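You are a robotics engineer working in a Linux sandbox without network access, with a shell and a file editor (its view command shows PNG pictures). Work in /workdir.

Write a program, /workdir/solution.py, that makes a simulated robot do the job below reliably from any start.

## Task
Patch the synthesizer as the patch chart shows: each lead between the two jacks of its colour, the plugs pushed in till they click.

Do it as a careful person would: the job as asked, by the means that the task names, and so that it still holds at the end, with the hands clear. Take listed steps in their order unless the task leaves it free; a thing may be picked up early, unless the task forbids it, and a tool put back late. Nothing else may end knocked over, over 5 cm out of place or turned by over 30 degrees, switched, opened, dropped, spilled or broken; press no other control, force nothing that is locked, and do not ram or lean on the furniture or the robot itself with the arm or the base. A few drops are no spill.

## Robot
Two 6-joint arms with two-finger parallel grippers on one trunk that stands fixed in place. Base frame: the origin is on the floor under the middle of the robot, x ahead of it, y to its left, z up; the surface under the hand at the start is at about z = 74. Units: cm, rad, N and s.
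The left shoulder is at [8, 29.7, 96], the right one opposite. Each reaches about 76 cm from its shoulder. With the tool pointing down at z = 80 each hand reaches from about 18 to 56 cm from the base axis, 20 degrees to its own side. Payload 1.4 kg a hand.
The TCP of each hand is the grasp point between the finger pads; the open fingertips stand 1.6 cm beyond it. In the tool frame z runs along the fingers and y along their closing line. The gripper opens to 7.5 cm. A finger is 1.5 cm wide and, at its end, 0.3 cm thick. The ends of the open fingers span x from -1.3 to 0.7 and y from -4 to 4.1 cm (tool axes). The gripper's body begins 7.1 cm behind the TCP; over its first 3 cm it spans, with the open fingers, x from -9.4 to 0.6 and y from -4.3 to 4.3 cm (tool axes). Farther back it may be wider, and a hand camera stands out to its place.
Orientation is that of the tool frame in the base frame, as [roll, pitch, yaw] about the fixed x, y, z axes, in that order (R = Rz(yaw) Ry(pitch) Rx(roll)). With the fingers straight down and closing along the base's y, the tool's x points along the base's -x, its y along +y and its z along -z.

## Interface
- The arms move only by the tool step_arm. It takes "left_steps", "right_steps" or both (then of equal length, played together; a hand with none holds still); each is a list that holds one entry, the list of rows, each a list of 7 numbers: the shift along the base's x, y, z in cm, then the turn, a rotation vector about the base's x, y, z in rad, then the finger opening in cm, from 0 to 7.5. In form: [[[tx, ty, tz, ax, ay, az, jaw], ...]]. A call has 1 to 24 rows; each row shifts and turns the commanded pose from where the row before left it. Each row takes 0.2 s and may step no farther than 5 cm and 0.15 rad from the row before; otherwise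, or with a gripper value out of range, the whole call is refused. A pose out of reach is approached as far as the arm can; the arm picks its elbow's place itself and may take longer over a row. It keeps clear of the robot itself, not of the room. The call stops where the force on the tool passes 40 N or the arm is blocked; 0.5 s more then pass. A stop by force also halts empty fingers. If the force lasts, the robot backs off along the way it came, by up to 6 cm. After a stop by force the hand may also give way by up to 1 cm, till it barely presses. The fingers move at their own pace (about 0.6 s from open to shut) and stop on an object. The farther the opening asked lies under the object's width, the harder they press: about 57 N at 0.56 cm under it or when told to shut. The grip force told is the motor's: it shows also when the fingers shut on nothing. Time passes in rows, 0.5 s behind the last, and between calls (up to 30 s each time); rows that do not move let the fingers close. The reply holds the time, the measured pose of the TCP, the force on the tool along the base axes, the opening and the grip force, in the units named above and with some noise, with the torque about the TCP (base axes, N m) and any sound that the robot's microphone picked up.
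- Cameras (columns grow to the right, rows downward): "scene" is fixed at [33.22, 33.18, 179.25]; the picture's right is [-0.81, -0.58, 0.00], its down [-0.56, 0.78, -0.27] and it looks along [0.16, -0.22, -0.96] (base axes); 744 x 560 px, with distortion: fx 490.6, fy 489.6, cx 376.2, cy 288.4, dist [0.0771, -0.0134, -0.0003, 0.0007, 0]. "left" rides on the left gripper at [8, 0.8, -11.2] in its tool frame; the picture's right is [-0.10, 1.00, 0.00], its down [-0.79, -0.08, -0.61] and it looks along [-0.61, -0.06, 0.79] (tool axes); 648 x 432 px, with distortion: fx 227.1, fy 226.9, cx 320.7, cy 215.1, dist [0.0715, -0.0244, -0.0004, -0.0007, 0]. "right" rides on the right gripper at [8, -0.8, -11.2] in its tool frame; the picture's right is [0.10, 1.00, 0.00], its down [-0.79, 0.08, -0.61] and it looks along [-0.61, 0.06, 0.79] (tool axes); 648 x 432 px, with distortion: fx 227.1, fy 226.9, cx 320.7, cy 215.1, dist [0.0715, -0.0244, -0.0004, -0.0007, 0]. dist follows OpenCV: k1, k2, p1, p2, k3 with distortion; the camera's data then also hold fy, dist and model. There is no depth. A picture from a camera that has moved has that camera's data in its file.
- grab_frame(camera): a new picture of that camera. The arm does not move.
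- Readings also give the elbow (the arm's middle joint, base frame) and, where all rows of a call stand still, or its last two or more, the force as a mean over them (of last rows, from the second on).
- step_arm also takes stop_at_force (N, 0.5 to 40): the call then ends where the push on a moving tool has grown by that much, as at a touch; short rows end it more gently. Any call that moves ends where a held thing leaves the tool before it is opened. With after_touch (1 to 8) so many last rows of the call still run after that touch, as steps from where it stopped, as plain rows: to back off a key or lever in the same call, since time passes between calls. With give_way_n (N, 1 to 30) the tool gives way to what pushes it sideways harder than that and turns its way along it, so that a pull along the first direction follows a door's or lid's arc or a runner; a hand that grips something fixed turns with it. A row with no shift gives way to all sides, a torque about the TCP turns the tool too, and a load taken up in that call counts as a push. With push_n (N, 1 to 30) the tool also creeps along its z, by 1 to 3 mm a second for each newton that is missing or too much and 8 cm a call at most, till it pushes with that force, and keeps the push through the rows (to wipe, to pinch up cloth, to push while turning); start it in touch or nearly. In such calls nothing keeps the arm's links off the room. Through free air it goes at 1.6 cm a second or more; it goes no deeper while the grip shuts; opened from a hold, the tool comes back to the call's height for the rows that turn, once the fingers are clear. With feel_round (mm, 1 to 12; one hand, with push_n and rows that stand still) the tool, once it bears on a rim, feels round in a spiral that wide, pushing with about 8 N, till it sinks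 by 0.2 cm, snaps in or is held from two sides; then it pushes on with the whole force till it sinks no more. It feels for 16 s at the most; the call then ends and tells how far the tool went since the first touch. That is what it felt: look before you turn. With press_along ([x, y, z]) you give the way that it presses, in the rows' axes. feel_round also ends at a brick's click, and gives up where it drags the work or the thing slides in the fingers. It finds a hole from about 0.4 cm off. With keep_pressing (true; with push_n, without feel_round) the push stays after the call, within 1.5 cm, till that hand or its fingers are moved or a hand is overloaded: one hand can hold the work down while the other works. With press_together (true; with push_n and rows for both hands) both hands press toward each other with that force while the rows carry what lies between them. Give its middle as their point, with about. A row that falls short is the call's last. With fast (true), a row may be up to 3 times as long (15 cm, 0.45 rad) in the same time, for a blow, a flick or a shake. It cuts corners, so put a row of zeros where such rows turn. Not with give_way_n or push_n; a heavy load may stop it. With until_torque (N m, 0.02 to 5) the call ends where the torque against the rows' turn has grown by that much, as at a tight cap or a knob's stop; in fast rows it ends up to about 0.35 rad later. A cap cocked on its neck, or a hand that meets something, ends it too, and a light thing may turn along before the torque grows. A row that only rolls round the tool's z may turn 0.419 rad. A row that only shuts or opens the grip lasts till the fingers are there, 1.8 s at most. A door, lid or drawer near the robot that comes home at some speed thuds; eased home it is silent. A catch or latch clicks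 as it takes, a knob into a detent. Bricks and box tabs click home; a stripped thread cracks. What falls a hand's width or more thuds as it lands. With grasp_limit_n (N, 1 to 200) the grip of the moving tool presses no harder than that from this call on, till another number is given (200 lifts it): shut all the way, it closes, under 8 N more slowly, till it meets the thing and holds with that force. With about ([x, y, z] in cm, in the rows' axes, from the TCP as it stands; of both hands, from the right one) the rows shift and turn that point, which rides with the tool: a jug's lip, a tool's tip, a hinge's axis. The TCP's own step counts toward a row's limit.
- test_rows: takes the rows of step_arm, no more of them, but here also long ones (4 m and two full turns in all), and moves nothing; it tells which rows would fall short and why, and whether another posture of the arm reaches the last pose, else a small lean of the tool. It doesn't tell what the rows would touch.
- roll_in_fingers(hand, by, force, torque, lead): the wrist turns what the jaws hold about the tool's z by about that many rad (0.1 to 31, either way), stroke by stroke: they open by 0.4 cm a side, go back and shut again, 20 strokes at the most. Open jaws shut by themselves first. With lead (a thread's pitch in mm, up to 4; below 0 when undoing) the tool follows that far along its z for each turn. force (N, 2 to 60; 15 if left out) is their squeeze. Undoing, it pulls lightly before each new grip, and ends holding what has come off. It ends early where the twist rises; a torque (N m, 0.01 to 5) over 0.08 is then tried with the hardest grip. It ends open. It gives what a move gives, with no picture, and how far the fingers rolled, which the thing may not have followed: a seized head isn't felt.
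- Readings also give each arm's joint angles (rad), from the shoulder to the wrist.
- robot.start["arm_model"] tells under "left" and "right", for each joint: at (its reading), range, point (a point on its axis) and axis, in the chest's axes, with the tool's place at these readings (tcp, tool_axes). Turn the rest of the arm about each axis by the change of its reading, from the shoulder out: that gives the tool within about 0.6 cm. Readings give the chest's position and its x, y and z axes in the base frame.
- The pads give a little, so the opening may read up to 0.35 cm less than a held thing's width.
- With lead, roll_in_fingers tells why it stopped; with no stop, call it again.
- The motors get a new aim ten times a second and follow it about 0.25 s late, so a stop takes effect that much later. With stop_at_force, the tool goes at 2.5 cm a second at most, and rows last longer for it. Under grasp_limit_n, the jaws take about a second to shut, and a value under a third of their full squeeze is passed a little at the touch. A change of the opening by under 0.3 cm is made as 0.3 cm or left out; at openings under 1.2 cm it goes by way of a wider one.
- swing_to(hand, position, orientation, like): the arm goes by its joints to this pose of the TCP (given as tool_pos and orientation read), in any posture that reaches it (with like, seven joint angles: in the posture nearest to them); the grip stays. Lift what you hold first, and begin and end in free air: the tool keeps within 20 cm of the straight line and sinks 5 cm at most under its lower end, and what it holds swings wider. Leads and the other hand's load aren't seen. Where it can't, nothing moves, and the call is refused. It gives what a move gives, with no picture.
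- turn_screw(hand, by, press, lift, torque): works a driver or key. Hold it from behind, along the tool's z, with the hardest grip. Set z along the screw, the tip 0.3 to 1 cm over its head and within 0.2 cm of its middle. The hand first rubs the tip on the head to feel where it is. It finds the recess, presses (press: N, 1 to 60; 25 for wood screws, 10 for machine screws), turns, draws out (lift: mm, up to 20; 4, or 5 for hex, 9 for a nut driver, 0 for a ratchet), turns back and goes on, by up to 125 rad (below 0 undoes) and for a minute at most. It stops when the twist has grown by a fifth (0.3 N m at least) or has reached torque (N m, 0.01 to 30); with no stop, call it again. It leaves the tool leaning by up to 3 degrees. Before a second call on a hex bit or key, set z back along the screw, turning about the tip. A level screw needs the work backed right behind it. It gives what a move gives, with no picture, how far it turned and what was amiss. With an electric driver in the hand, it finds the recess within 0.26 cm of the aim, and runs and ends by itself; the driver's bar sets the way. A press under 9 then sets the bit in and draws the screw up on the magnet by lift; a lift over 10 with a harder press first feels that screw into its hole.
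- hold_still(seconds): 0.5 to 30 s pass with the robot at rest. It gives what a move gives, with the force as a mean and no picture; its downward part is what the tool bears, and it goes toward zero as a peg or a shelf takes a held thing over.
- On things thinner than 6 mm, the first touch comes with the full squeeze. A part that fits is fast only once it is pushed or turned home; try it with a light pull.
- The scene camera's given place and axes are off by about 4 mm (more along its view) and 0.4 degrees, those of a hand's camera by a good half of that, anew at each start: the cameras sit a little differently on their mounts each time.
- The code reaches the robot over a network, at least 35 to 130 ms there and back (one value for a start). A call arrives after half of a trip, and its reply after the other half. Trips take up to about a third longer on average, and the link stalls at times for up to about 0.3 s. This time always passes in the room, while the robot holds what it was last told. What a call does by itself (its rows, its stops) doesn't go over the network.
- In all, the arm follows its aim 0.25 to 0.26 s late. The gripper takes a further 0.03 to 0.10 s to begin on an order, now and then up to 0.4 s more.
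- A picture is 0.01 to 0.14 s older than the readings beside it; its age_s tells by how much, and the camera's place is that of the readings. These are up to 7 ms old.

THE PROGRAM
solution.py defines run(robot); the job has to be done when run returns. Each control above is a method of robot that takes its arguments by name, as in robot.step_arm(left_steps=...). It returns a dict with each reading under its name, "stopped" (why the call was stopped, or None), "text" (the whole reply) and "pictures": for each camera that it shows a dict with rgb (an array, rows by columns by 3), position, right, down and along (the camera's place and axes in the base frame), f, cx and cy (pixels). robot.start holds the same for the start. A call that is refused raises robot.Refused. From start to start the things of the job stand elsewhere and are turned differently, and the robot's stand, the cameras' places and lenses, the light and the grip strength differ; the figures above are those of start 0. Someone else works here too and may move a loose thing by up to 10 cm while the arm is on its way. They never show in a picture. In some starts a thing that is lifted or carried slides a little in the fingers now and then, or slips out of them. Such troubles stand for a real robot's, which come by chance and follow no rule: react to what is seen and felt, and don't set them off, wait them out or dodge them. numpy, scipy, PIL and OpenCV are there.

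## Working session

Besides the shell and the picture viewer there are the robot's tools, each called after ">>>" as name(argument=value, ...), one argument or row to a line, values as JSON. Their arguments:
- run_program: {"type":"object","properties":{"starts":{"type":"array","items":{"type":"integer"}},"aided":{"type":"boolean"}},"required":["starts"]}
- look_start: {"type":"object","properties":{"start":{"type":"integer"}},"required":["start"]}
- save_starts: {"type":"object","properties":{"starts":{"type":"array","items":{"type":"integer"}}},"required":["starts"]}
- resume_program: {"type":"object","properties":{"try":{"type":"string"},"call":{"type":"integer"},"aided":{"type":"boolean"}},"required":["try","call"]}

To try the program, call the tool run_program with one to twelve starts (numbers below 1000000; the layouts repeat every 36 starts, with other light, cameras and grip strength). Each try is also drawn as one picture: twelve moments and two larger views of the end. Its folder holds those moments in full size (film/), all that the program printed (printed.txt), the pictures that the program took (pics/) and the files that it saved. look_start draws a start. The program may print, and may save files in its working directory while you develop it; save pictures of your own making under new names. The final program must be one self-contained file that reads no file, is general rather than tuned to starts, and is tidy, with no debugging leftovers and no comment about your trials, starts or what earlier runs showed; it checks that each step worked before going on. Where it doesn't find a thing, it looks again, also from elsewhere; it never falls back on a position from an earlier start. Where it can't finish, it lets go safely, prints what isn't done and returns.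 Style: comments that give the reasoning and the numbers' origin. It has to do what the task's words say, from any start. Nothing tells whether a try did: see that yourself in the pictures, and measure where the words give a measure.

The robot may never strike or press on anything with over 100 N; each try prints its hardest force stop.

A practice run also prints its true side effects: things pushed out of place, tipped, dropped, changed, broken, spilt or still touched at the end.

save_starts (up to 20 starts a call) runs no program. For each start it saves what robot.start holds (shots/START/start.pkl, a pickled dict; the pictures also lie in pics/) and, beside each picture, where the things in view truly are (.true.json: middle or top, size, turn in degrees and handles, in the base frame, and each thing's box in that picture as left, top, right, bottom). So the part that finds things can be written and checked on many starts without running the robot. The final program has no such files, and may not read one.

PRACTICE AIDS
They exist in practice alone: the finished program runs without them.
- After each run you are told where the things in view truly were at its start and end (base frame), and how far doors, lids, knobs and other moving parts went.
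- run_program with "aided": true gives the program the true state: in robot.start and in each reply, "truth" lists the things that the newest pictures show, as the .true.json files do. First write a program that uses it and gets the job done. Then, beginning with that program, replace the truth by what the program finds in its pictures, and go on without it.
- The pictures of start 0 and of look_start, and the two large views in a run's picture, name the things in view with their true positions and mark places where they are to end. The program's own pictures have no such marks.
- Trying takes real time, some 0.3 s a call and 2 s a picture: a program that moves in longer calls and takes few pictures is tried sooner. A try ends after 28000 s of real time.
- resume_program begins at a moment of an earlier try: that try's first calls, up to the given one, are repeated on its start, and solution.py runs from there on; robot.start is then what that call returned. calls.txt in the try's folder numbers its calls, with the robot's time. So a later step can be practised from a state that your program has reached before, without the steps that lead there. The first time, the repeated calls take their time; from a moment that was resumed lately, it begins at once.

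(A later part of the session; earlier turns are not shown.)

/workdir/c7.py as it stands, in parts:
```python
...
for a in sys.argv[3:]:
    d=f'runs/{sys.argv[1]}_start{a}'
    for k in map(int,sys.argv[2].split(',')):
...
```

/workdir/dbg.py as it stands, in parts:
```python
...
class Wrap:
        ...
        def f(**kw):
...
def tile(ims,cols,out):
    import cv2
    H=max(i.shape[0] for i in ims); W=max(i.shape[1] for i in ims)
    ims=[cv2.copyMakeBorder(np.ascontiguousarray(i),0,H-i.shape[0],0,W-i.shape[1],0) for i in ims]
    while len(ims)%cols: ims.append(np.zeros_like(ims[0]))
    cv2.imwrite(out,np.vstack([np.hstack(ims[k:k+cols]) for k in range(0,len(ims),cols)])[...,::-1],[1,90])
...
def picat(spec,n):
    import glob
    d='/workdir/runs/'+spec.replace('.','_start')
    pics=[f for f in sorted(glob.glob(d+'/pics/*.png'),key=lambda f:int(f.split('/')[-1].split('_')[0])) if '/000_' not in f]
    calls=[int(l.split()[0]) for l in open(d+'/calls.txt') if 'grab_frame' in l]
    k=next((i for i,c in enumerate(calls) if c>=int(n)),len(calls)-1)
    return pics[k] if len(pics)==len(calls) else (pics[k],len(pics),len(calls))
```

>>> run_program(
  starts=[91,92,93,94,95,96,97,98,99,100,101,102],
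)

```text
start 91: the program ran to its end; ended at 1440 s after 982 calls; force stops 0; side effects: none; picture: runs/043_start91/film.png
truly, at the start (base frame, cm): red patch lead middle [49.1, -35.0, 74.3]; red plug middle [46.6, -25.9, 74.7], turned -12.0 degrees; red plug middle [50.8, -25.3, 74.7], turned -11.0 degrees; yellow patch lead middle [38.4, 31.0, 74.3]; yellow plug middle [38.0, 20.8, 74.7], turned -15.0 degrees; yellow plug middle [42.1, 21.5, 74.7], turned -71.0 degrees; green patch lead middle [56.4, -31.0, 74.3]; green plug middle [56.6, -20.8, 74.7], turned -39.0 degrees; green plug middle [60.7, -21.7, 74.7], turned -95.0 degrees; blue patch lead middle [29.7, 21.9, 74.3]; blue plug middle [27.0, 12.2, 74.7], turned -82.0 degrees; blue plug middle [31.2, 11.9, 74.7], turned -25.0 degrees; pink patch lead middle [41.3, -30.3, 74.3]; pink plug middle [38.6, -20.5, 74.7], turned -27.0 degrees; pink plug middle [42.8, -20.2, 74.7], turned -21.0 degrees; purple patch lead middle [50.0, 32.7, 74.3]
truly, at the end (base frame, cm): red patch lead middle [43.9, 5.2, 82.1]; red plug middle [47.0, 11.0, 79.8], turned -12.0 degrees; red plug middle [39.0, 6.6, 79.8], turned -175.0 degrees; yellow patch lead middle [44.3, 5.2, 82.5]; yellow plug middle [43.0, 11.0, 79.8], turned -2.0 degrees; yellow plug middle [47.0, -2.2, 79.8], turned 166.0 degrees; green patch lead middle [37.5, 3.9, 82.0]; green plug middle [39.0, 11.0, 79.8], turned -69.0 degrees; green plug middle [39.0, 2.2, 79.8], turned -155.0 degrees; blue patch lead middle [40.6, 1.1, 83.1]; blue plug middle [43.0, -6.6, 79.8], turned -19.0 degrees; blue plug middle [43.0, 6.6, 79.8], turned 169.0 degrees; pink patch lead middle [43.5, 2.2, 83.6]; pink plug middle [47.0, 2.2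, 79.8], turned 152.0 degrees; pink plug middle [47.0, 6.6, 79.8], turned 32.0 degrees; purple patch lead middle [42.6, 0.5, 84.3]
truly, parts that move: synthesizer rate knob turns from 0 (shut) to 270 (open) degrees: 135 at the start, 135 to 135 on the way, 135 at the end; flat card box left front ear turns from 90 (shut) to 0 (open) degrees: 0 at the start, 0 to 0 on the way, 0 at the end; flat card box left side turns from 90 (shut) to 0 (open) degrees: 0 at the start, 0 to 0 on the way, 0 at the end; synthesizer volume knob turns from 0 (shut) to 270 (open) degrees: 135 at the start, 135 to 135 on the way, 135 at the end; synthesizer cutoff knob turns from 0 (shut) to 270 (open) degrees: 135 at the start, 135 to 135 on the way, 135 at the end; synthesizer decay knob turns from 0 (shut) to 270 (open) degrees: 135 at the start, 135 to 135 on the way, 135 at the end; synthesizer speed knob turns from 0 (shut) to 270 (open) degrees: 135 at the start, 135 to 135 on the way, 135 at the end; flat card box inner wall turns from 90 (shut) to 0 (open) degrees: 0 at the start, 0 to 0 on the way, 0 at the end

start 92: the program ran to its end; ended at 1481 s after 960 calls; force stops 0; side effects: none; picture: runs/043_start92/film.png
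truly, at the start (base frame, cm): red patch lead middle [49.3, -42.2, 74.3]; red plug middle [46.1, -32.5, 74.7], turned -94.0 degrees; red plug middle [50.3, -32.1, 74.7], turned -16.0 degrees; yellow patch lead middle [43.3, 24.9, 74.3]; yellow plug middle [38.4, 15.9, 74.7], turned -41.0 degrees; yellow plug middle [42.4, 14.7, 74.7], turned -97.0 degrees; green patch lead middle [56.1, -46.4, 74.3]; green plug middle [54.0, -36.3, 74.7], turned -13.0 degrees; green plug middle [58.2, -36.5, 74.7], turned -60.0 degrees; blue patch lead middle [25.1, 18.0, 74.3]; blue plug middle [28.5, 8.4, 74.7], turned 29.0 degrees; blue plug middle [32.1, 10.6, 74.7], turned 28.0 degrees; pink patch lead middle [39.2, -41.8, 74.5]; pink plug middle [39.8, -31.1, 74.7], turned -11.0 degrees; pink plug middle [42.3, -32.9, 74.7], turned -4.0 degrees; purple patch lead middle [50.0, 22.1, 74.3]
truly, at the end (base frame, cm): red patch lead middle [43.2, -5.5, 82.4]; red plug middle [39.5, -4.0, 79.8], turned -171.0 degrees; red plug middle [47.7, -0.2, 79.8], turned 30.0 degrees; yellow patch lead middle [45.3, -8.5, 83.4]; yellow plug middle [46.8, -13.3, 79.8], turned -43.0 degrees; yellow plug middle [43.8, 0.1, 79.8], turned -120.0 degrees; green patch lead middle [37.2, -5.7, 82.6]; green plug middle [39.1, -8.4, 79.8], turned -172.0 degrees; green plug middle [39.8, 0.4, 79.8], turned 57.0 degrees; blue patch lead middle [41.9, -13.0, 82.9]; blue plug middle [43.4, -4.2, 79.8], turned -65.0 degrees; blue plug middle [42.5, -17.4, 79.8], turned -52.0 degrees; pink patch lead middle [43.2, -9.3, 85.0]; pink plug middle [47.4, -4.5, 79.8], turned -67.0 degrees; pink plug middle [47.1, -8.9, 79.8], turned -164.0 degrees; purple patch lead middle [42.4, -13.8, 84.3]

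start 93: the program ran to its end; ended at 1567 s after 1006 calls; force stops 0; side effects: none; picture: runs/043_start93/film.png
truly, at the start (base frame, cm): red patch lead middle [43.7, -45.6, 74.3]; red plug middle [40.9, -36.7, 74.7], turned -27.0 degrees; red plug middle [45.1, -36.3, 74.7], turned -47.0 degrees; yellow patch lead middle [37.2, 24.7, 74.3]; yellow plug middle [32.6, 15.6, 74.7], turned -40.0 degrees; yellow plug middle [36.6, 14.5, 74.7], turned -96.0 degrees; green patch lead middle [50.9, -47.1, 74.3]; green plug middle [49.9, -36.8, 74.7], turned -24.0 degrees; green plug middle [54.0, -37.9, 74.7], turned -128.0 degrees; blue patch lead middle [23.2, 8.6, 74.3]; blue plug middle [21.1, -1.3, 74.7], turned -79.0 degrees; blue plug middle [25.3, -1.3, 74.7], turned -22.0 degrees; pink patch lead middle [26.4, -30.7, 74.3]; pink plug middle [21.6, -21.6, 74.7], turned -2.0 degrees; pink plug middle [25.7, -20.9, 74.7], turned -13.0 degrees; purple patch lead middle [44.1, 22.0, 74.3]
truly, at the end (base frame, cm): red patch lead middle [38.6, -4.8, 81.9]; red plug middle [42.4, 0.2, 79.8], turned 81.0 degrees; red plug middle [34.9, -4.9, 79.8], turned 167.0 degrees; yellow patch lead middle [41.0, -5.1, 82.2]; yellow plug middle [38.4, -0.2, 79.8], turned -21.0 degrees; yellow plug middle [43.7, -12.9, 79.8], turned 136.0 degrees; green patch lead middle [35.2, -7.0, 82.4]; green plug middle [34.4, -0.6, 79.8], turned 50.0 degrees; green plug middle [35.3, -9.3, 79.8], turned 153.0 degrees; blue patch lead middle [37.4, -9.3, 82.6]; blue plug middle [40.1, -17.7, 79.8], turned -10.0 degrees; blue plug middle [38.8, -4.5, 79.8], turned 140.0 degrees; pink patch lead middle [40.0, -7.9, 84.6]; pink plug middle [42.8, -4.2,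 79.8], turned 20.0 degrees; pink plug middle [43.3, -8.5, 79.8], turned 144.0 degrees; purple patch lead middle [38.6, -14.8, 83.6]
orange lead: the fingers missed the pin
red lead: the plug hangs out of reach
white lead: the fingers missed the pin
purple lead: the plug hangs out of reach

start 94: the program ran to its end; ended at 1523 s after 965 calls; force stops 0; side effects: none; picture: runs/043_start94/film.png
truly, at the start (base frame, cm): red patch lead middle [48.2, -37.7, 74.3]; red plug middle [45.3, -27.9, 74.7], turned -119.0 degrees; red plug middle [49.5, -27.6, 74.7], turned -19.0 degrees; yellow patch lead middle [30.6, 17.2, 74.3]; yellow plug middle [28.5, 7.3, 74.7], turned -25.0 degrees; yellow plug middle [32.7, 7.3, 74.7], turned -98.0 degrees; green patch lead middle [61.7, -40.7, 74.3]; green plug middle [55.6, -32.6, 74.7], turned -4.0 degrees; green plug middle [59.4, -30.7, 74.7], turned -47.0 degrees; blue patch lead middle [31.7, 26.4, 74.4]; blue plug middle [29.9, 16.4, 74.7], turned 146.0 degrees; blue plug middle [34.1, 16.5, 74.7], turned -151.0 degrees; pink patch lead middle [28.1, -24.7, 74.3]; pink plug middle [27.9, -14.5, 74.7], turned -40.0 degrees; pink plug middle [32.0, -15.2, 74.7], turned -35.0 degrees; purple patch lead middle [41.9, 27.3, 74.3]
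truly, at the end (base frame, cm): red patch lead middle [47.8, 0.2, 81.9]; red plug middle [51.6, 5.5, 79.8], turned -41.0 degrees; red plug middle [43.3, 1.8, 79.8], turned -165.0 degrees; yellow patch lead middle [48.5, 1.4, 81.6]; yellow plug middle [47.6, 5.9, 79.8], turned 178.0 degrees; yellow plug middle [50.5, -7.6, 79.8], turned -29.0 degrees; green patch lead middle [39.7, 1.6, 83.9]; green plug middle [43.7, 6.2, 79.8], turned 178.0 degrees; green plug middle [42.9, -2.5, 79.8], turned 20.0 degrees; blue patch lead middle [46.3, -3.6, 82.6]; blue plug middle [46.1, -11.6, 79.8], turned -117.0 degrees; blue plug middle [47.2, 1.5, 79.8], turned -23.0 degrees; pink patch lead middle [47.4, 0.6, 85.1]; pink plug middle [51.3, 1.1, 79.8], turned 115.0 degrees; pink plug middle [50.9, -3.2, 79.8], turned -20.0 degrees; purple patch lead middle [48.1, -8.5, 82.6]

start 95: the program ran to its end; ended at 1450 s after 990 calls; force stops 0; side effects: none; picture: runs/043_start95/film.png
truly, at the start (base frame, cm): red patch lead middle [51.9, -32.3, 74.3]; red plug middle [51.3, -22.1, 74.7], turned -133.0 degrees; red plug middle [55.5, -22.7, 74.7], turned -35.0 degrees; yellow patch lead middle [42.2, 35.6, 74.3]; yellow plug middle [43.0, 25.4, 74.7], turned -11.0 degrees; yellow plug middle [47.1, 26.6, 74.7], turned -62.0 degrees; green patch lead middle [59.6, -31.6, 74.3]; green plug middle [60.8, -21.6, 74.7], turned -47.0 degrees; green plug middle [64.8, -22.9, 74.7], turned -57.0 degrees; blue patch lead middle [33.4, 34.2, 74.3]; blue plug middle [31.3, 24.3, 74.7], turned -79.0 degrees; blue plug middle [35.5, 24.3, 74.7], turned -22.0 degrees; pink patch lead middle [44.8, -33.4, 74.3]; pink plug middle [41.8, -23.7, 74.7],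 turned -22.0 degrees; pink plug middle [45.9, -23.3, 74.7], turned -25.0 degrees; purple patch lead middle [54.6, 30.3, 74.3]
truly, at the end (base frame, cm): red patch lead middle [44.6, 11.3, 85.8]; red plug middle [42.9, 5.7, 79.8], turned 88.0 degrees; red plug middle [51.1, 9.7, 79.8], turned -36.0 degrees; yellow patch lead middle [47.9, 3.8, 82.1]; yellow plug middle [47.1, 9.9, 79.8], turned -18.0 degrees; yellow plug middle [50.4, -3.5, 79.8], turned 160.0 degrees; green patch lead middle [39.3, 5.0, 82.4]; green plug middle [42.6, 1.3, 79.8], turned -177.0 degrees; green plug middle [43.1, 10.1, 79.8], turned -2.0 degrees; blue patch lead middle [46.6, 0.5, 82.8]; blue plug middle [46.2, -7.7, 79.8], turned -131.0 degrees; blue plug middle [46.9, 5.5, 79.8], turned -19.0 degrees; pink patch lead middle [48.8, -0.8, 83.5]; pink plug middle [50.9, 5.3, 79.8], turned -43.0 degrees; pink plug middle [50.7, 0.9, 79.8], turned 133.0 degrees; purple patch lead middle [49.3, -0.8, 83.3]

start 96: the program ran to its end; ended at 1418 s after 919 calls; force stops 0; side effects: none; picture: runs/043_start96/film.png
truly, at the start (base frame, cm): red patch lead middle [46.8, -40.6, 74.3]; red plug middle [46.8, -30.4, 74.7], turned -135.0 degrees; red plug middle [50.9, -31.3, 74.7], turned -36.0 degrees; yellow patch lead middle [41.7, 29.7, 74.3]; yellow plug middle [37.6, 20.3, 74.7], turned -36.0 degrees; yellow plug middle [41.7, 19.5, 74.7], turned -92.0 degrees; green patch lead middle [60.4, -33.4, 74.3]; green plug middle [58.5, -23.5, 74.7], turned -30.0 degrees; green plug middle [62.7, -23.5, 74.7], turned -73.0 degrees; blue patch lead middle [29.1, 25.5, 74.3]; blue plug middle [28.9, 15.4, 74.7], turned -68.0 degrees; blue plug middle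 [33.0, 16.1, 74.7], turned -11.0 degrees; pink patch lead middle [37.2, -38.0, 74.3]; pink plug middle [37.9, -27.8, 74.7], turned -45.0 degrees; pink plug middle [41.9, -28.9, 74.7], turned -40.0 degrees; purple patch lead middle [48.0, 25.2, 74.3]
truly, at the end (base frame, cm): red patch lead middle [41.5, 0.3, 82.4]; red plug middle [37.9, 0.6, 79.8], turned -160.0 degrees; red plug middle [45.7, 5.4, 79.8], turned 24.0 degrees; yellow patch lead middle [42.8, -0.5, 82.3]; yellow plug middle [41.7, 5.2, 79.8], turned -14.0 degrees; yellow plug middle [46.3, -7.8, 79.8], turned 140.0 degrees; green patch lead middle [35.3, -1.1, 82.8]; green plug middle [38.1, -3.8, 79.8], turned -171.0 degrees; green plug middle [37.7, 5.0, 79.8], turned 19.0 degrees; blue patch lead middle [39.5, -4.4, 83.3]; blue plug middle [42.5, -12.4, 79.8], turned -11.0 degrees; blue plug middle [41.9, 0.8, 79.8], turned 148.0 degrees; pink patch lead middle [43.1, -3.4, 83.0]; pink plug middle [46.1, -3.4, 79.8], turned -173.0 degrees; pink plug middle [45.9, 1.0, 79.8], turned 16.0 degrees; purple patch lead middle [42.2, -5.9, 82.7]

start 97: the program ran to its end; ended at 1481 s after 960 calls; force stops 0; side effects: none; picture: runs/043_start97/film.png
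truly, at the start (base frame, cm): red patch lead middle [44.0, -44.4, 74.3]; red plug middle [41.6, -34.8, 74.7], turned -13.0 degrees; red plug middle [45.8, -34.4, 74.7], turned -7.0 degrees; yellow patch lead middle [34.5, 20.8, 74.3]; yellow plug middle [31.4, 11.1, 74.7], turned -31.0 degrees; yellow plug middle [35.6, 10.7, 74.7], turned -86.0 degrees; green patch lead middle [54.3, -42.3, 74.3]; green plug middle [50.2, -33.1, 74.7], turned -17.0 degrees; green plug middle [54.3, -32.2, 74.7], turned -60.0 degrees; blue patch lead middle [22.6, 15.5, 74.3]; blue plug middle [21.1, 5.5, 74.7], turned -75.0 degrees; blue plug middle [25.3, 5.7, 74.7], turned -18.0 degrees; pink patch lead middle [35.2, -41.8, 74.3]; pink plug middle [31.8, -32.2, 74.7], turned -22.0 degrees; pink plug middle [36.0, -31.6, 74.7], turned -17.0 degrees; purple patch lead middle [41.5, 24.5, 74.3]
truly, at the end (base frame, cm): red patch lead middle [39.6, -5.4, 82.1]; red plug middle [36.2, -5.1, 79.8], turned -132.0 degrees; red plug middle [43.9, -0.2, 79.8], turned -24.0 degrees; yellow patch lead middle [41.3, -4.7, 82.1]; yellow plug middle [39.9, -0.5, 79.8], turned 156.0 degrees; yellow plug middle [44.7, -13.4, 79.8], turned -11.0 degrees; green patch lead middle [33.7, -6.8, 83.0]; green plug middle [36.5, -9.5, 79.8], turned -157.0 degrees; green plug middle [35.9, -0.7, 79.8], turned 36.0 degrees; blue patch lead middle [38.0, -10.0, 83.4]; blue plug middle [41.0, -18.0, 79.8], turned -12.0 degrees; blue plug middle [40.2, -4.9, 79.8], turned 149.0 degrees; pink patch lead middle [40.7, -8.5, 84.6]; pink plug middle [44.5, -9.0, 79.8], turned -175.0 degrees; pink plug middle [44.2, -4.6, 79.8], turned 33.0 degrees; purple patch lead middle [41.8, -13.5, 82.8]
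blue lead: a move fell short (out of reach)

start 98: the program ran to its end; ended at 1768 s after 1274 calls; force stops 0; side effects: none; picture: runs/043_start98/film.png
truly, at the start (base frame, cm): red patch lead middle [53.6, -45.8, 74.3]; red plug middle [50.8, -36.6, 74.7], turned -20.0 degrees; red plug middle [55.0, -36.6, 74.7], turned -70.0 degrees; yellow patch lead middle [43.6, 22.0, 74.3]; yellow plug middle [43.0, 11.8, 74.7], turned -23.0 degrees; yellow plug middle [47.1, 12.4, 74.7], turned -94.0 degrees; green patch lead middle [63.9, -37.3, 74.3]; green plug middle [62.0, -27.4, 74.7], turned -31.0 degrees; green plug middle [66.2, -27.4, 74.7], turned -73.0 degrees; blue patch lead middle [37.2, 21.3, 74.3]; blue plug middle [33.8, 11.7, 74.7], turned -86.0 degrees; blue plug middle [38.0, 11.2, 74.7], turned -28.0 degrees; pink patch lead middle [46.5, -43.8, 74.3]; pink plug middle [42.6, -34.4, 74.7], turned -24.0 degrees; pink plug middle [46.8, -33.6, 74.7], turned -14.0 degrees; purple patch lead middle [57.2, 24.7, 74.3]
truly, at the end (base frame, cm): red patch lead middle [45.2, -1.6, 81.9]; red plug middle [50.8, 3.9, 79.8], turned 174.0 degrees; red plug middle [43.2, -1.1, 79.8], turned -12.0 degrees; yellow patch lead middle [50.7, -4.1, 82.3]; yellow plug middle [51.9, -9.2, 79.8], turned -56.0 degrees; yellow plug middle [46.9, 3.6, 79.8], turned -124.0 degrees; green patch lead middle [40.6, -2.8, 82.9]; green plug middle [43.6, -5.5, 79.8], turned 180.0 degrees; green plug middle [42.9, 3.3, 79.8], turned 9.0 degrees; blue patch lead middle [44.8, -8.4, 82.6]; blue plug middle [47.2, -0.8, 79.8], turned -103.0 degrees; blue plug middle [48.3, -14.0, 79.8], turned 177.0 degrees; pink patch lead middle [47.8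, -4.4, 84.3]; pink plug middle [51.6, -4.8, 79.8], turned 169.0 degrees; pink plug middle [51.2, -0.5, 79.8], turned 26.0 degrees; purple patch lead middle [46.3, -10.9, 83.9]
blue lead: the plug does not click into OSC OUT
blue lead: the plug does not click into OSC OUT
blue lead: the plug does not click into OSC OUT
blue lead: a move fell short (out of reach)

start 99: the program ran to its end; ended at 1397 s after 928 calls; force stops 0; side effects: none; picture: runs/043_start99/film.png
truly, at the start (base frame, cm): red patch lead middle [41.2, -32.5, 74.3]; red plug middle [41.7, -22.2, 74.7], turned -174.0 degrees; red plug middle [45.7, -23.4, 74.7], turned -40.0 degrees; yellow patch lead middle [31.9, 30.9, 74.3]; yellow plug middle [32.3, 20.8, 74.7], turned -10.0 degrees; yellow plug middle [36.4, 21.8, 74.7], turned -66.0 degrees; green patch lead middle [52.0, -35.1, 74.3]; green plug middle [52.6, -25.0, 74.7], turned -44.0 degrees; green plug middle [56.6, -26.0, 74.7], turned -87.0 degrees; blue patch lead middle [23.9, 33.6, 74.3]; blue plug middle [23.4, 23.4, 74.7], turned -69.0 degrees; blue plug middle [27.6, 24.1, 74.7], turned -12.0 degrees; pink patch lead middle [36.1, -34.7, 74.5]; pink plug middle [32.2, -25.3, 74.7], turned -167.0 degrees; pink plug middle [36.0, -24.7, 74.7], turned -168.0 degrees; purple patch lead middle [44.4, 34.3, 74.3]
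truly, at the end (base frame, cm): red patch lead middle [35.2, 3.8, 82.3]; red plug middle [38.9, 10.5, 79.8], turned -43.0 degrees; red plug middle [31.4, 5.2, 79.8], turned -151.0 degrees; yellow patch lead middle [36.4, 6.1, 81.9]; yellow plug middle [40.3, -2.7, 79.8], turned -129.0 degrees; yellow plug middle [34.9, 10.0, 79.8], turned -30.0 degrees; green patch lead middle [28.6, 4.1, 83.5]; green plug middle [31.9, 0.9, 79.8], turned -146.0 degrees; green plug middle [30.9, 9.6, 79.8], turned 27.0 degrees; blue patch lead middle [35.7, 1.1, 82.8]; blue plug middle [36.8, -7.4, 79.8], turned -124.0 degrees; blue plug middle [35.4, 5.7, 79.8], turned -28.0 degrees; pink patch lead middle [36.5, 2.3, 83.9]; pink plug middle [39.9, 1.7, 79.8], turned -172.0 degrees; pink plug middle [39.4, 6.1, 79.8], turned 33.0 degrees; purple patch lead middle [36.7, 0.1, 83.1]

start 100: the program ran to its end; ended at 1650 s after 1081 calls; force stops 0; side effects: none; picture: runs/043_start100/film.png
truly, at the start (base frame, cm): red patch lead middle [48.9, -26.7, 74.3]; red plug middle [45.6, -17.1, 74.7], turned -116.0 degrees; red plug middle [49.8, -16.6, 74.7], turned -17.0 degrees; yellow patch lead middle [38.7, 39.0, 74.3]; yellow plug middle [36.2, 29.1, 74.7], turned -27.0 degrees; yellow plug middle [40.4, 29.0, 74.7], turned -83.0 degrees; green patch lead middle [58.9, -28.5, 74.3]; green plug middle [57.6, -18.4, 74.7], turned -34.0 degrees; green plug middle [61.7, -18.7, 74.7], turned -77.0 degrees; blue patch lead middle [26.7, 29.4, 74.3]; blue plug middle [27.0, 19.3, 74.7], turned -52.0 degrees; blue plug middle [31.0, 20.2, 74.7], turned -8.0 degrees; pink patch lead middle [39.0, -30.3, 74.3]; pink plug middle [37.2, -20.2, 74.7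], turned -25.0 degrees; pink plug middle [41.4, -20.8, 74.7], turned -129.0 degrees; purple patch lead middle [48.3, 38.9, 74.3]
truly, at the end (base frame, cm): red patch lead middle [40.0, 16.5, 86.0]; red plug middle [38.9, 10.5, 79.8], turned 103.0 degrees; red plug middle [46.4, 15.7, 79.8], turned -57.0 degrees; yellow patch lead middle [45.5, 10.9, 81.8]; yellow plug middle [47.9, 2.6, 79.8], turned -132.0 degrees; yellow plug middle [42.4, 15.3, 79.8], turned 1.0 degrees; green patch lead middle [35.6, 9.5, 82.5]; green plug middle [39.4, 6.1, 79.8], turned -166.0 degrees; green plug middle [38.4, 14.8, 79.8], turned 10.0 degrees; blue patch lead middle [44.0, 6.2, 82.6]; blue plug middle [42.9, 10.9, 79.8], turned 171.0 degrees; blue plug middle [44.4, -2.2, 79.8], turned -19.0 degrees; pink patch lead middle [45.7, 9.2, 84.5]; pink plug middle [46.9, 11.3, 79.8], turned -160.0 degrees; pink plug middle [47.4, 7.0, 79.8], turned 154.0 degrees; purple patch lead middle [46.4, 5.7, 83.3]
white lead: the plug does not click into FILTER OUT
white lead: the plug has swivelled in the fingers
white lead: the left hand cannot reach [52.  5. 98.]
white lead: the left hand cannot reach [52.  5. 98.]
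white lead: the left hand cannot reach [52.  5. 98.]
pink lead: the plug hangs out of reach
pink lead: the plug hangs out of reach

start 101: the program ran to its end; ended at 1523 s after 1005 calls; force stops 0; side effects: none; picture: runs/043_start101/film.png
truly, at the start (base frame, cm): red patch lead middle [50.7, -36.4, 74.3]; red plug middle [51.5, -26.3, 74.7], turned -116.0 degrees; red plug middle [55.5, -27.5, 74.7], turned -39.0 degrees; yellow patch lead middle [36.2, 15.8, 74.3]; yellow plug middle [32.0, 6.5, 74.7], turned -59.0 degrees; yellow plug middle [36.1, 5.6, 74.7], turned -163.0 degrees; green patch lead middle [65.6, -39.0, 74.3]; green plug middle [61.6, -29.7, 74.7], turned -18.0 degrees; green plug middle [65.7, -28.8, 74.7], turned -61.0 degrees; blue patch lead middle [36.8, 25.3, 74.3]; blue plug middle [32.2, 16.0, 74.7], turned -48.0 degrees; blue plug middle [37.6, 15.2, 74.7], turned 28.0 degrees; pink patch lead middle [43.2, -40.6, 74.3]; pink plug middle [41.7, -30.7, 74.7], turned -17.0 degrees; pink plug middle [45.9, -31.1, 74.7], turned -85.0 degrees; purple patch lead middle [47.8, 29.9, 74.3]
truly, at the end (base frame, cm): red patch lead middle [48.1, 0.2, 82.5]; red plug middle [45.2, 0.9, 79.8], turned 135.0 degrees; red plug middle [53.3, 5.1, 79.8], turned 8.0 degrees; yellow patch lead middle [50.4, -3.3, 82.7]; yellow plug middle [49.3, 5.2, 79.8], turned -80.0 degrees; yellow plug middle [53.0, -8.1, 79.8], turned -31.0 degrees; green patch lead middle [43.3, -1.0, 81.0]; green plug middle [45.1, -3.5, 79.8], turned -8.0 degrees; green plug middle [45.3, 5.3, 79.8], turned -164.0 degrees; blue patch lead middle [48.0, -7.6, 83.1]; blue plug middle [49.0, -12.4, 79.8], turned -75.0 degrees; blue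 plug middle [49.2, 0.8, 79.8], turned -126.0 degrees; pink patch lead middle [52.8, -1.9, 83.7]; pink plug middle [53.2, 0.7, 79.8], turned 9.0 degrees; pink plug middle [53.1, -3.7, 79.8], turned 138.0 degrees; purple patch lead middle [51.0, -5.6, 84.1]
pink lead: the plug hangs out of reach

start 102: the program ran to its end; ended at 1515 s after 976 calls; force stops 0; side effects: none; picture: runs/043_start102/film.png
truly, at the start (base frame, cm): red patch lead middle [39.9, -43.3, 74.3]; red plug middle [40.9, -33.2, 74.7], turned -141.0 degrees; red plug middle [44.9, -34.4, 74.7], turned -41.0 degrees; yellow patch lead middle [30.2, 10.0, 74.3]; yellow plug middle [24.6, 1.5, 74.7], turned -53.0 degrees; yellow plug middle [28.6, 0.0, 74.7], turned -124.0 degrees; green patch lead middle [59.6, -44.4, 74.3]; green plug middle [54.6, -35.5, 74.7], turned -12.0 degrees; green plug middle [58.6, -34.2, 74.7], turned -55.0 degrees; blue patch lead middle [28.9, 23.4, 74.3]; blue plug middle [24.0, 14.5, 74.7], turned -95.0 degrees; blue plug middle [28.0, 13.3, 74.7], turned -38.0 degrees; pink patch lead middle [32.3, -38.7, 74.3]; pink plug middle [31.7, -28.5, 74.7], turned -38.0 degrees; pink plug middle [35.9, -29.2, 74.7], turned -33.0 degrees; purple patch lead middle [44.6, 21.4, 74.3]
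truly, at the end (base frame, cm): red patch lead middle [45.7, -3.5, 82.0]; red plug middle [48.7, 2.1, 79.8], turned -53.0 degrees; red plug middle [40.6, -2.2, 79.8], turned -166.0 degrees; yellow patch lead middle [47.0, -3.3, 82.0]; yellow plug middle [48.5, -11.2, 79.8], turned -49.0 degrees; yellow plug middle [44.7, 2.1, 79.8], turned 170.0 degrees; green patch lead middle [38.1, -4.6, 81.8]; green plug middle [40.5, -6.6, 79.8], turned 13.0 degrees; green plug middle [40.7, 2.2, 79.8], turned -173.0 degrees; blue patch lead middle [42.2, -11.0, 82.8]; blue plug middle [44.6, -2.3, 79.8], turned -94.0 degrees; blue plug middle [44.4, -15.5, 79.8], turned -51.0 degrees; pink patch lead middle [46.0, -8.2, 83.2]; pink plug middle [48.6, -2.3, 79.8], turned -63.0 degrees; pink plug middle [48.6, -6.7, 79.8], turned 143.0 degrees; purple patch lead middle [45.6, -10.5, 84.3]
truly, parts that move: synthesizer rate knob turns from 0 (shut) to 270 (open) degrees: 135 at the start, 135 to 135 on the way, 135 at the end; synthesizer tune knob turns from 0 (shut) to 270 (open) degrees: 135 at the start, 135 to 135 on the way, 135 at the end; synthesizer speed knob turns from 0 (shut) to 270 (open) degrees: 135 at the start, 135 to 135 on the way, 135 at the end; synthesizer decay knob turns from 0 (shut) to 270 (open) degrees: 135 at the start, 135 to 135 on the way, 135 at the end; synthesizer volume knob turns from 0 (shut) to 270 (open) degrees: 135 at the start, 135 to 135 on the way, 135 at the end; synthesizer cutoff knob turns from 0 (shut) to 270 (open) degrees: 135 at the start, 135 to 135 on the way, 135 at the end
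orange lead: the plug hangs out of reach
```

```bash
cd /workdir && cp final2.py final.py && cat > c8.py <<'EOF'
from dbg import *
from core import *
import core,glob,cv2
core.mark=lambda *a:None; core.trace=lambda *a:None; core.log=lambda *a:None
def files(d): return sorted(glob.glob(d+'/pics/*.png'),key=lambda f:int(f.split('/')[-1].split('_')[0]))
ims=[]
for a in sys.argv[3:]:
    d=f'runs/{sys.argv[1]}_start{a}'
    for k in map(int,sys.argv[2].split(',')):
        im=cv2.imread(files(d)[-k])[...,::-1][25:225,190:456][::-1,::-1]; im=cv2.resize(im,(720,540),interpolation=cv2.INTER_CUBIC)
        im=np.uint8(255*(im/255.)**0.8); cv2.putText(im,f'{a}',(3,24),0,0.9,(255,255,0),2); ims.append(im)
tile(ims,2,'v/a.jpg')
EOF
python3 c8.py 043 11 91 92 93 94; cp v/a.jpg v/a1.jpg; python3 c8.py 043 11 95 96 97 98; cp v/a.jpg v/a2.jpg; python3 c8.py 043 11 99 100 101 102; cp v/a.jpg v/a3.jpg; ls runs/043_start91/film
```

```text
00_0s.png
01_41s.png
02_88s.png
03_167s.png
04_252s.png
05_394s.png
06_574s.png
07_676s.png
08_819s.png
09_1043s.png
10_1228s.png
11_1440s.png
```

View /workdir/runs/043_start100/film.png

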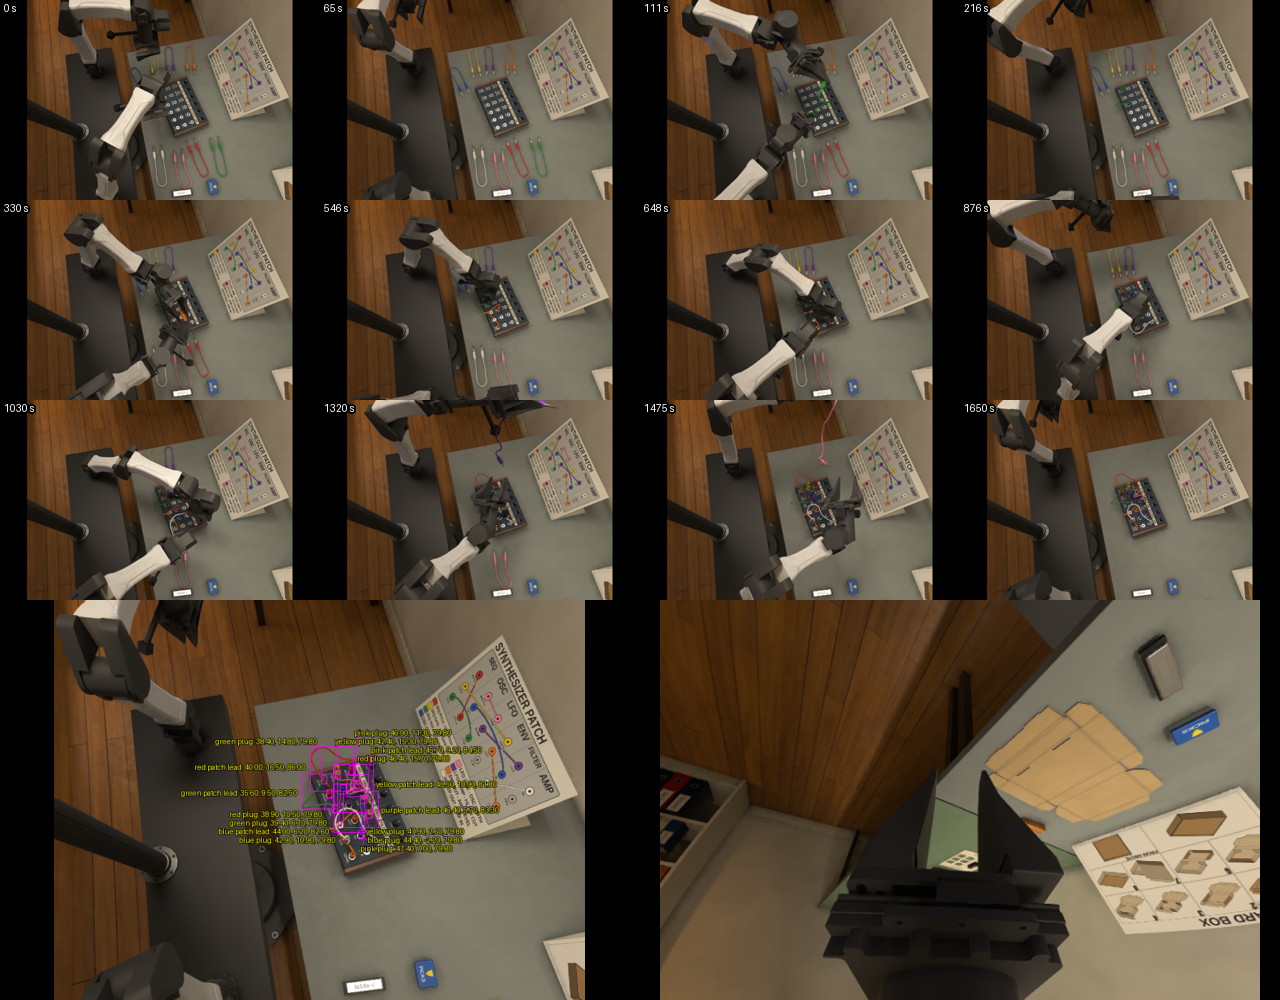

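View /workdir/v/a1.jpg

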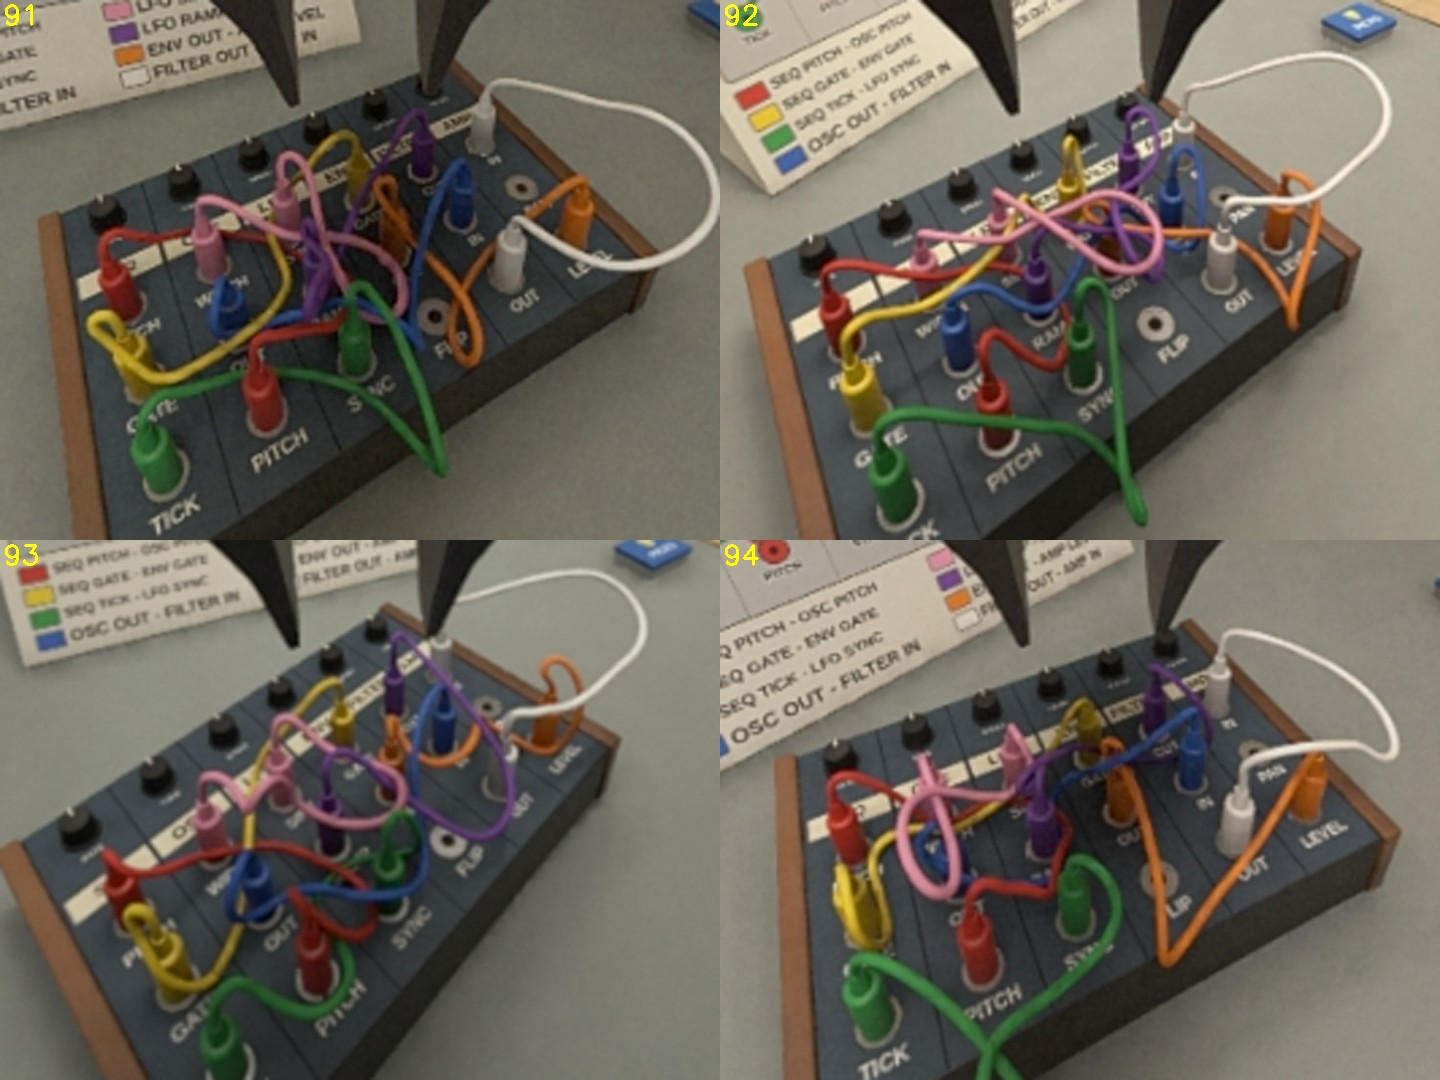

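View /workdir/v/a2.jpg

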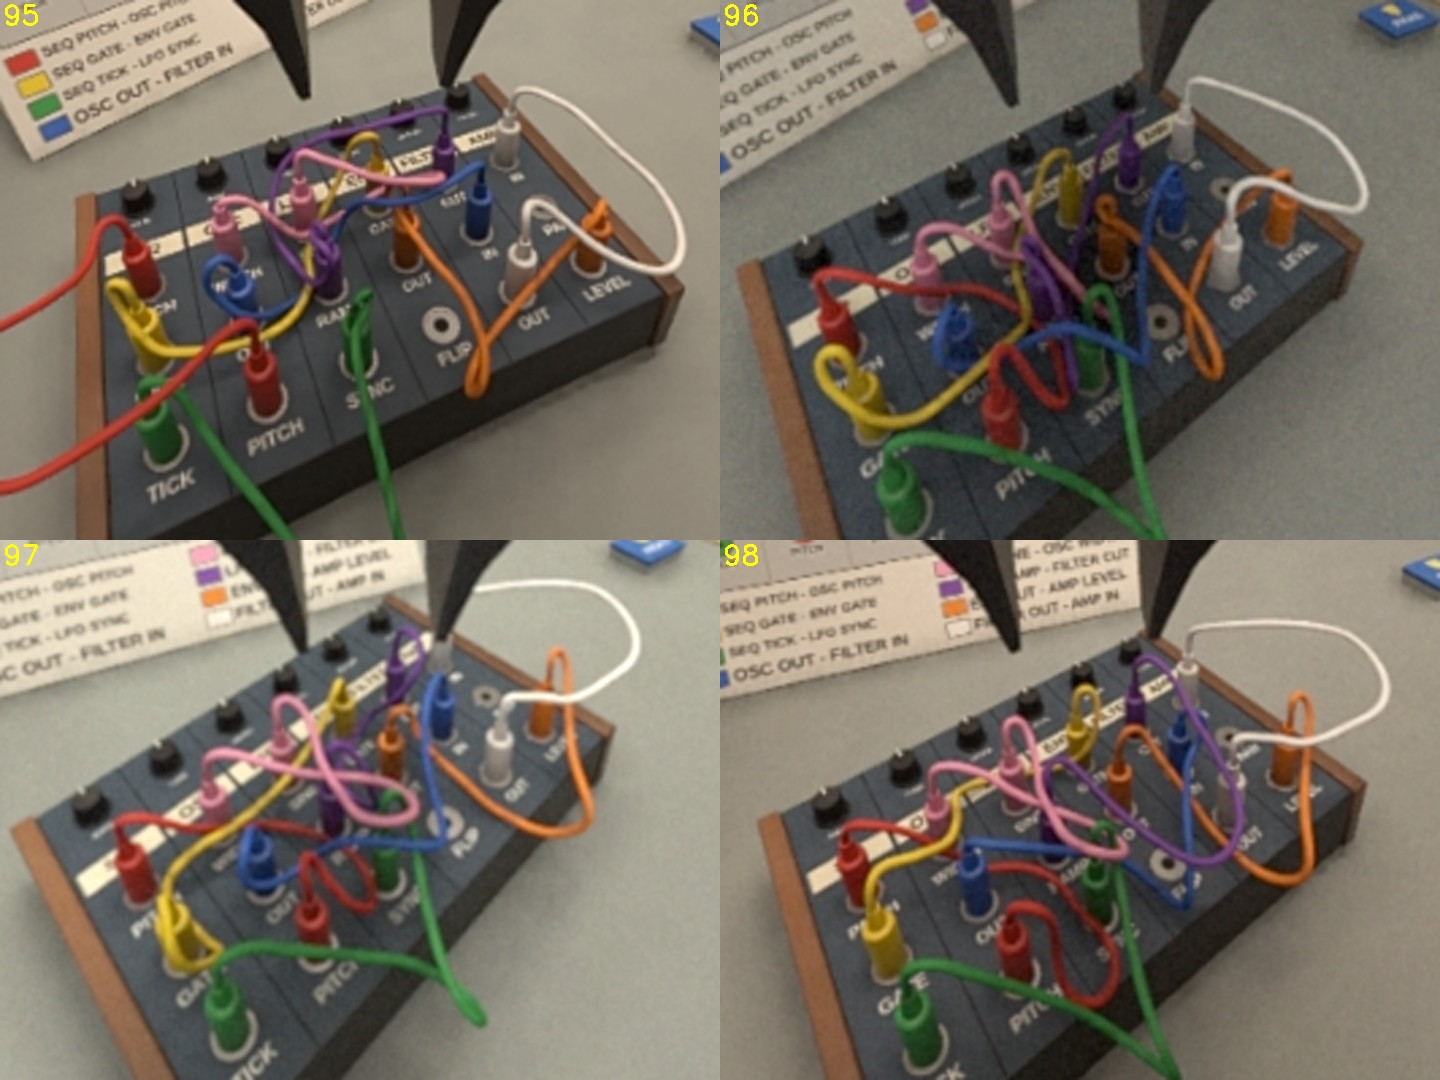

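View /workdir/v/a3.jpg

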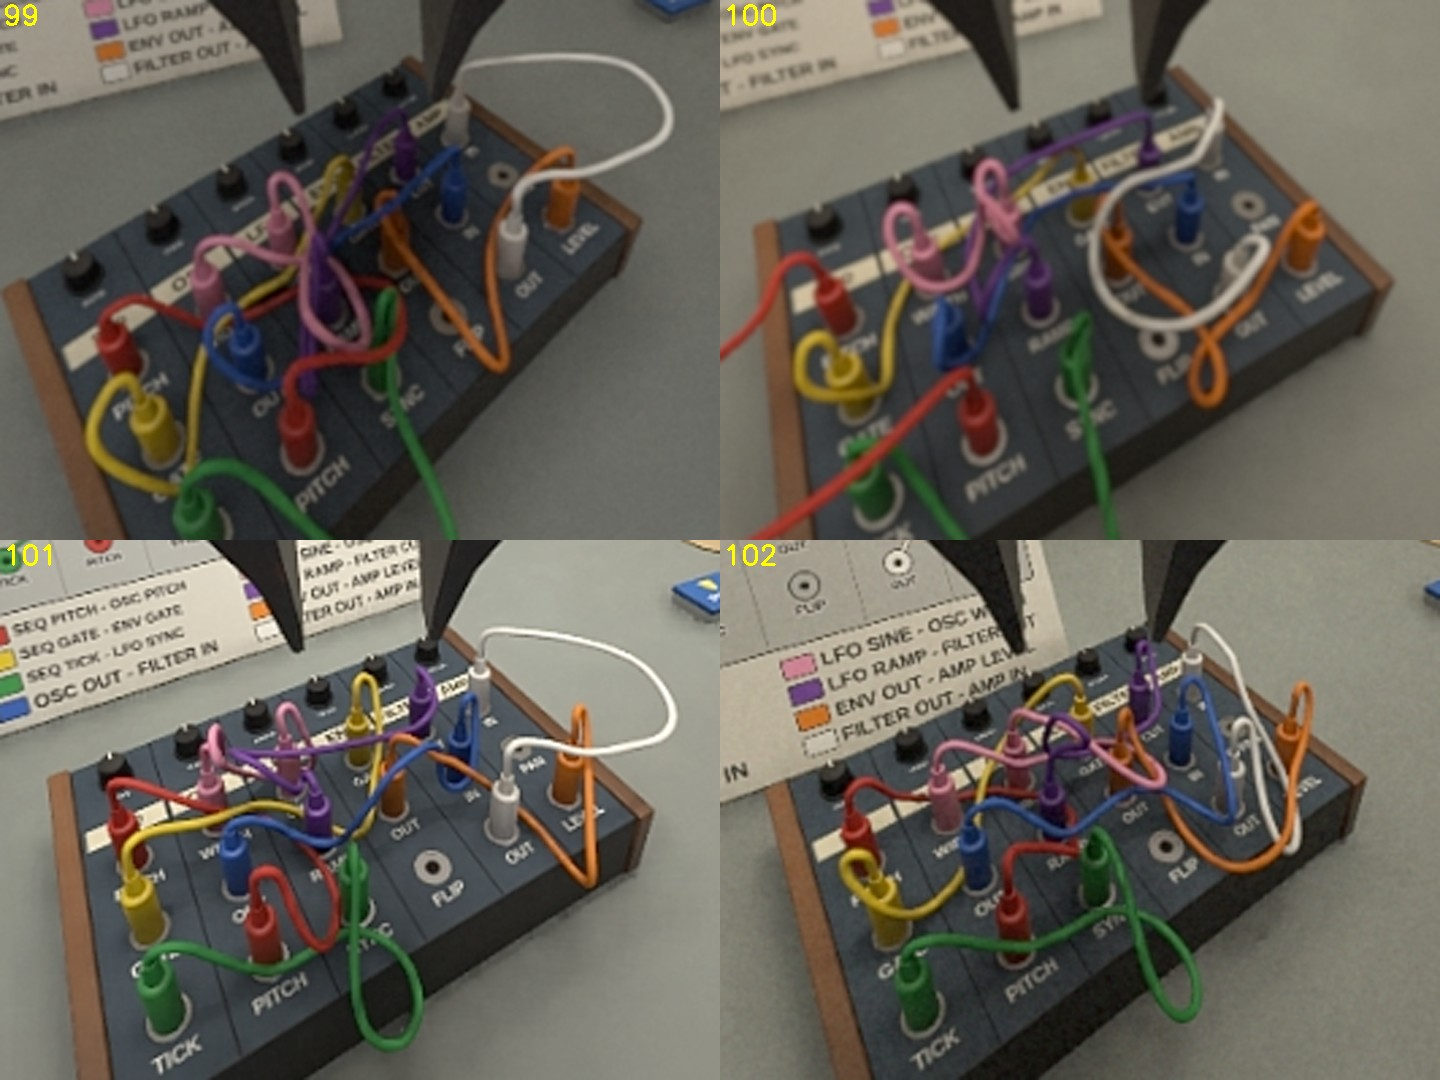

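```bash
cd /workdir && python3 c8.py 043 9,7,5,3,1,11 100; md5sum solution.py final.py old/final_043.py; cmp solution.py runs/043_start100/solution.py && echo same-as-tested
```

```text
c16a08e5e1c72fe408543c7a678f8d76  solution.py
c16a08e5e1c72fe408543c7a678f8d76  final.py
c16a08e5e1c72fe408543c7a678f8d76  old/final_043.py
same-as-tested
```

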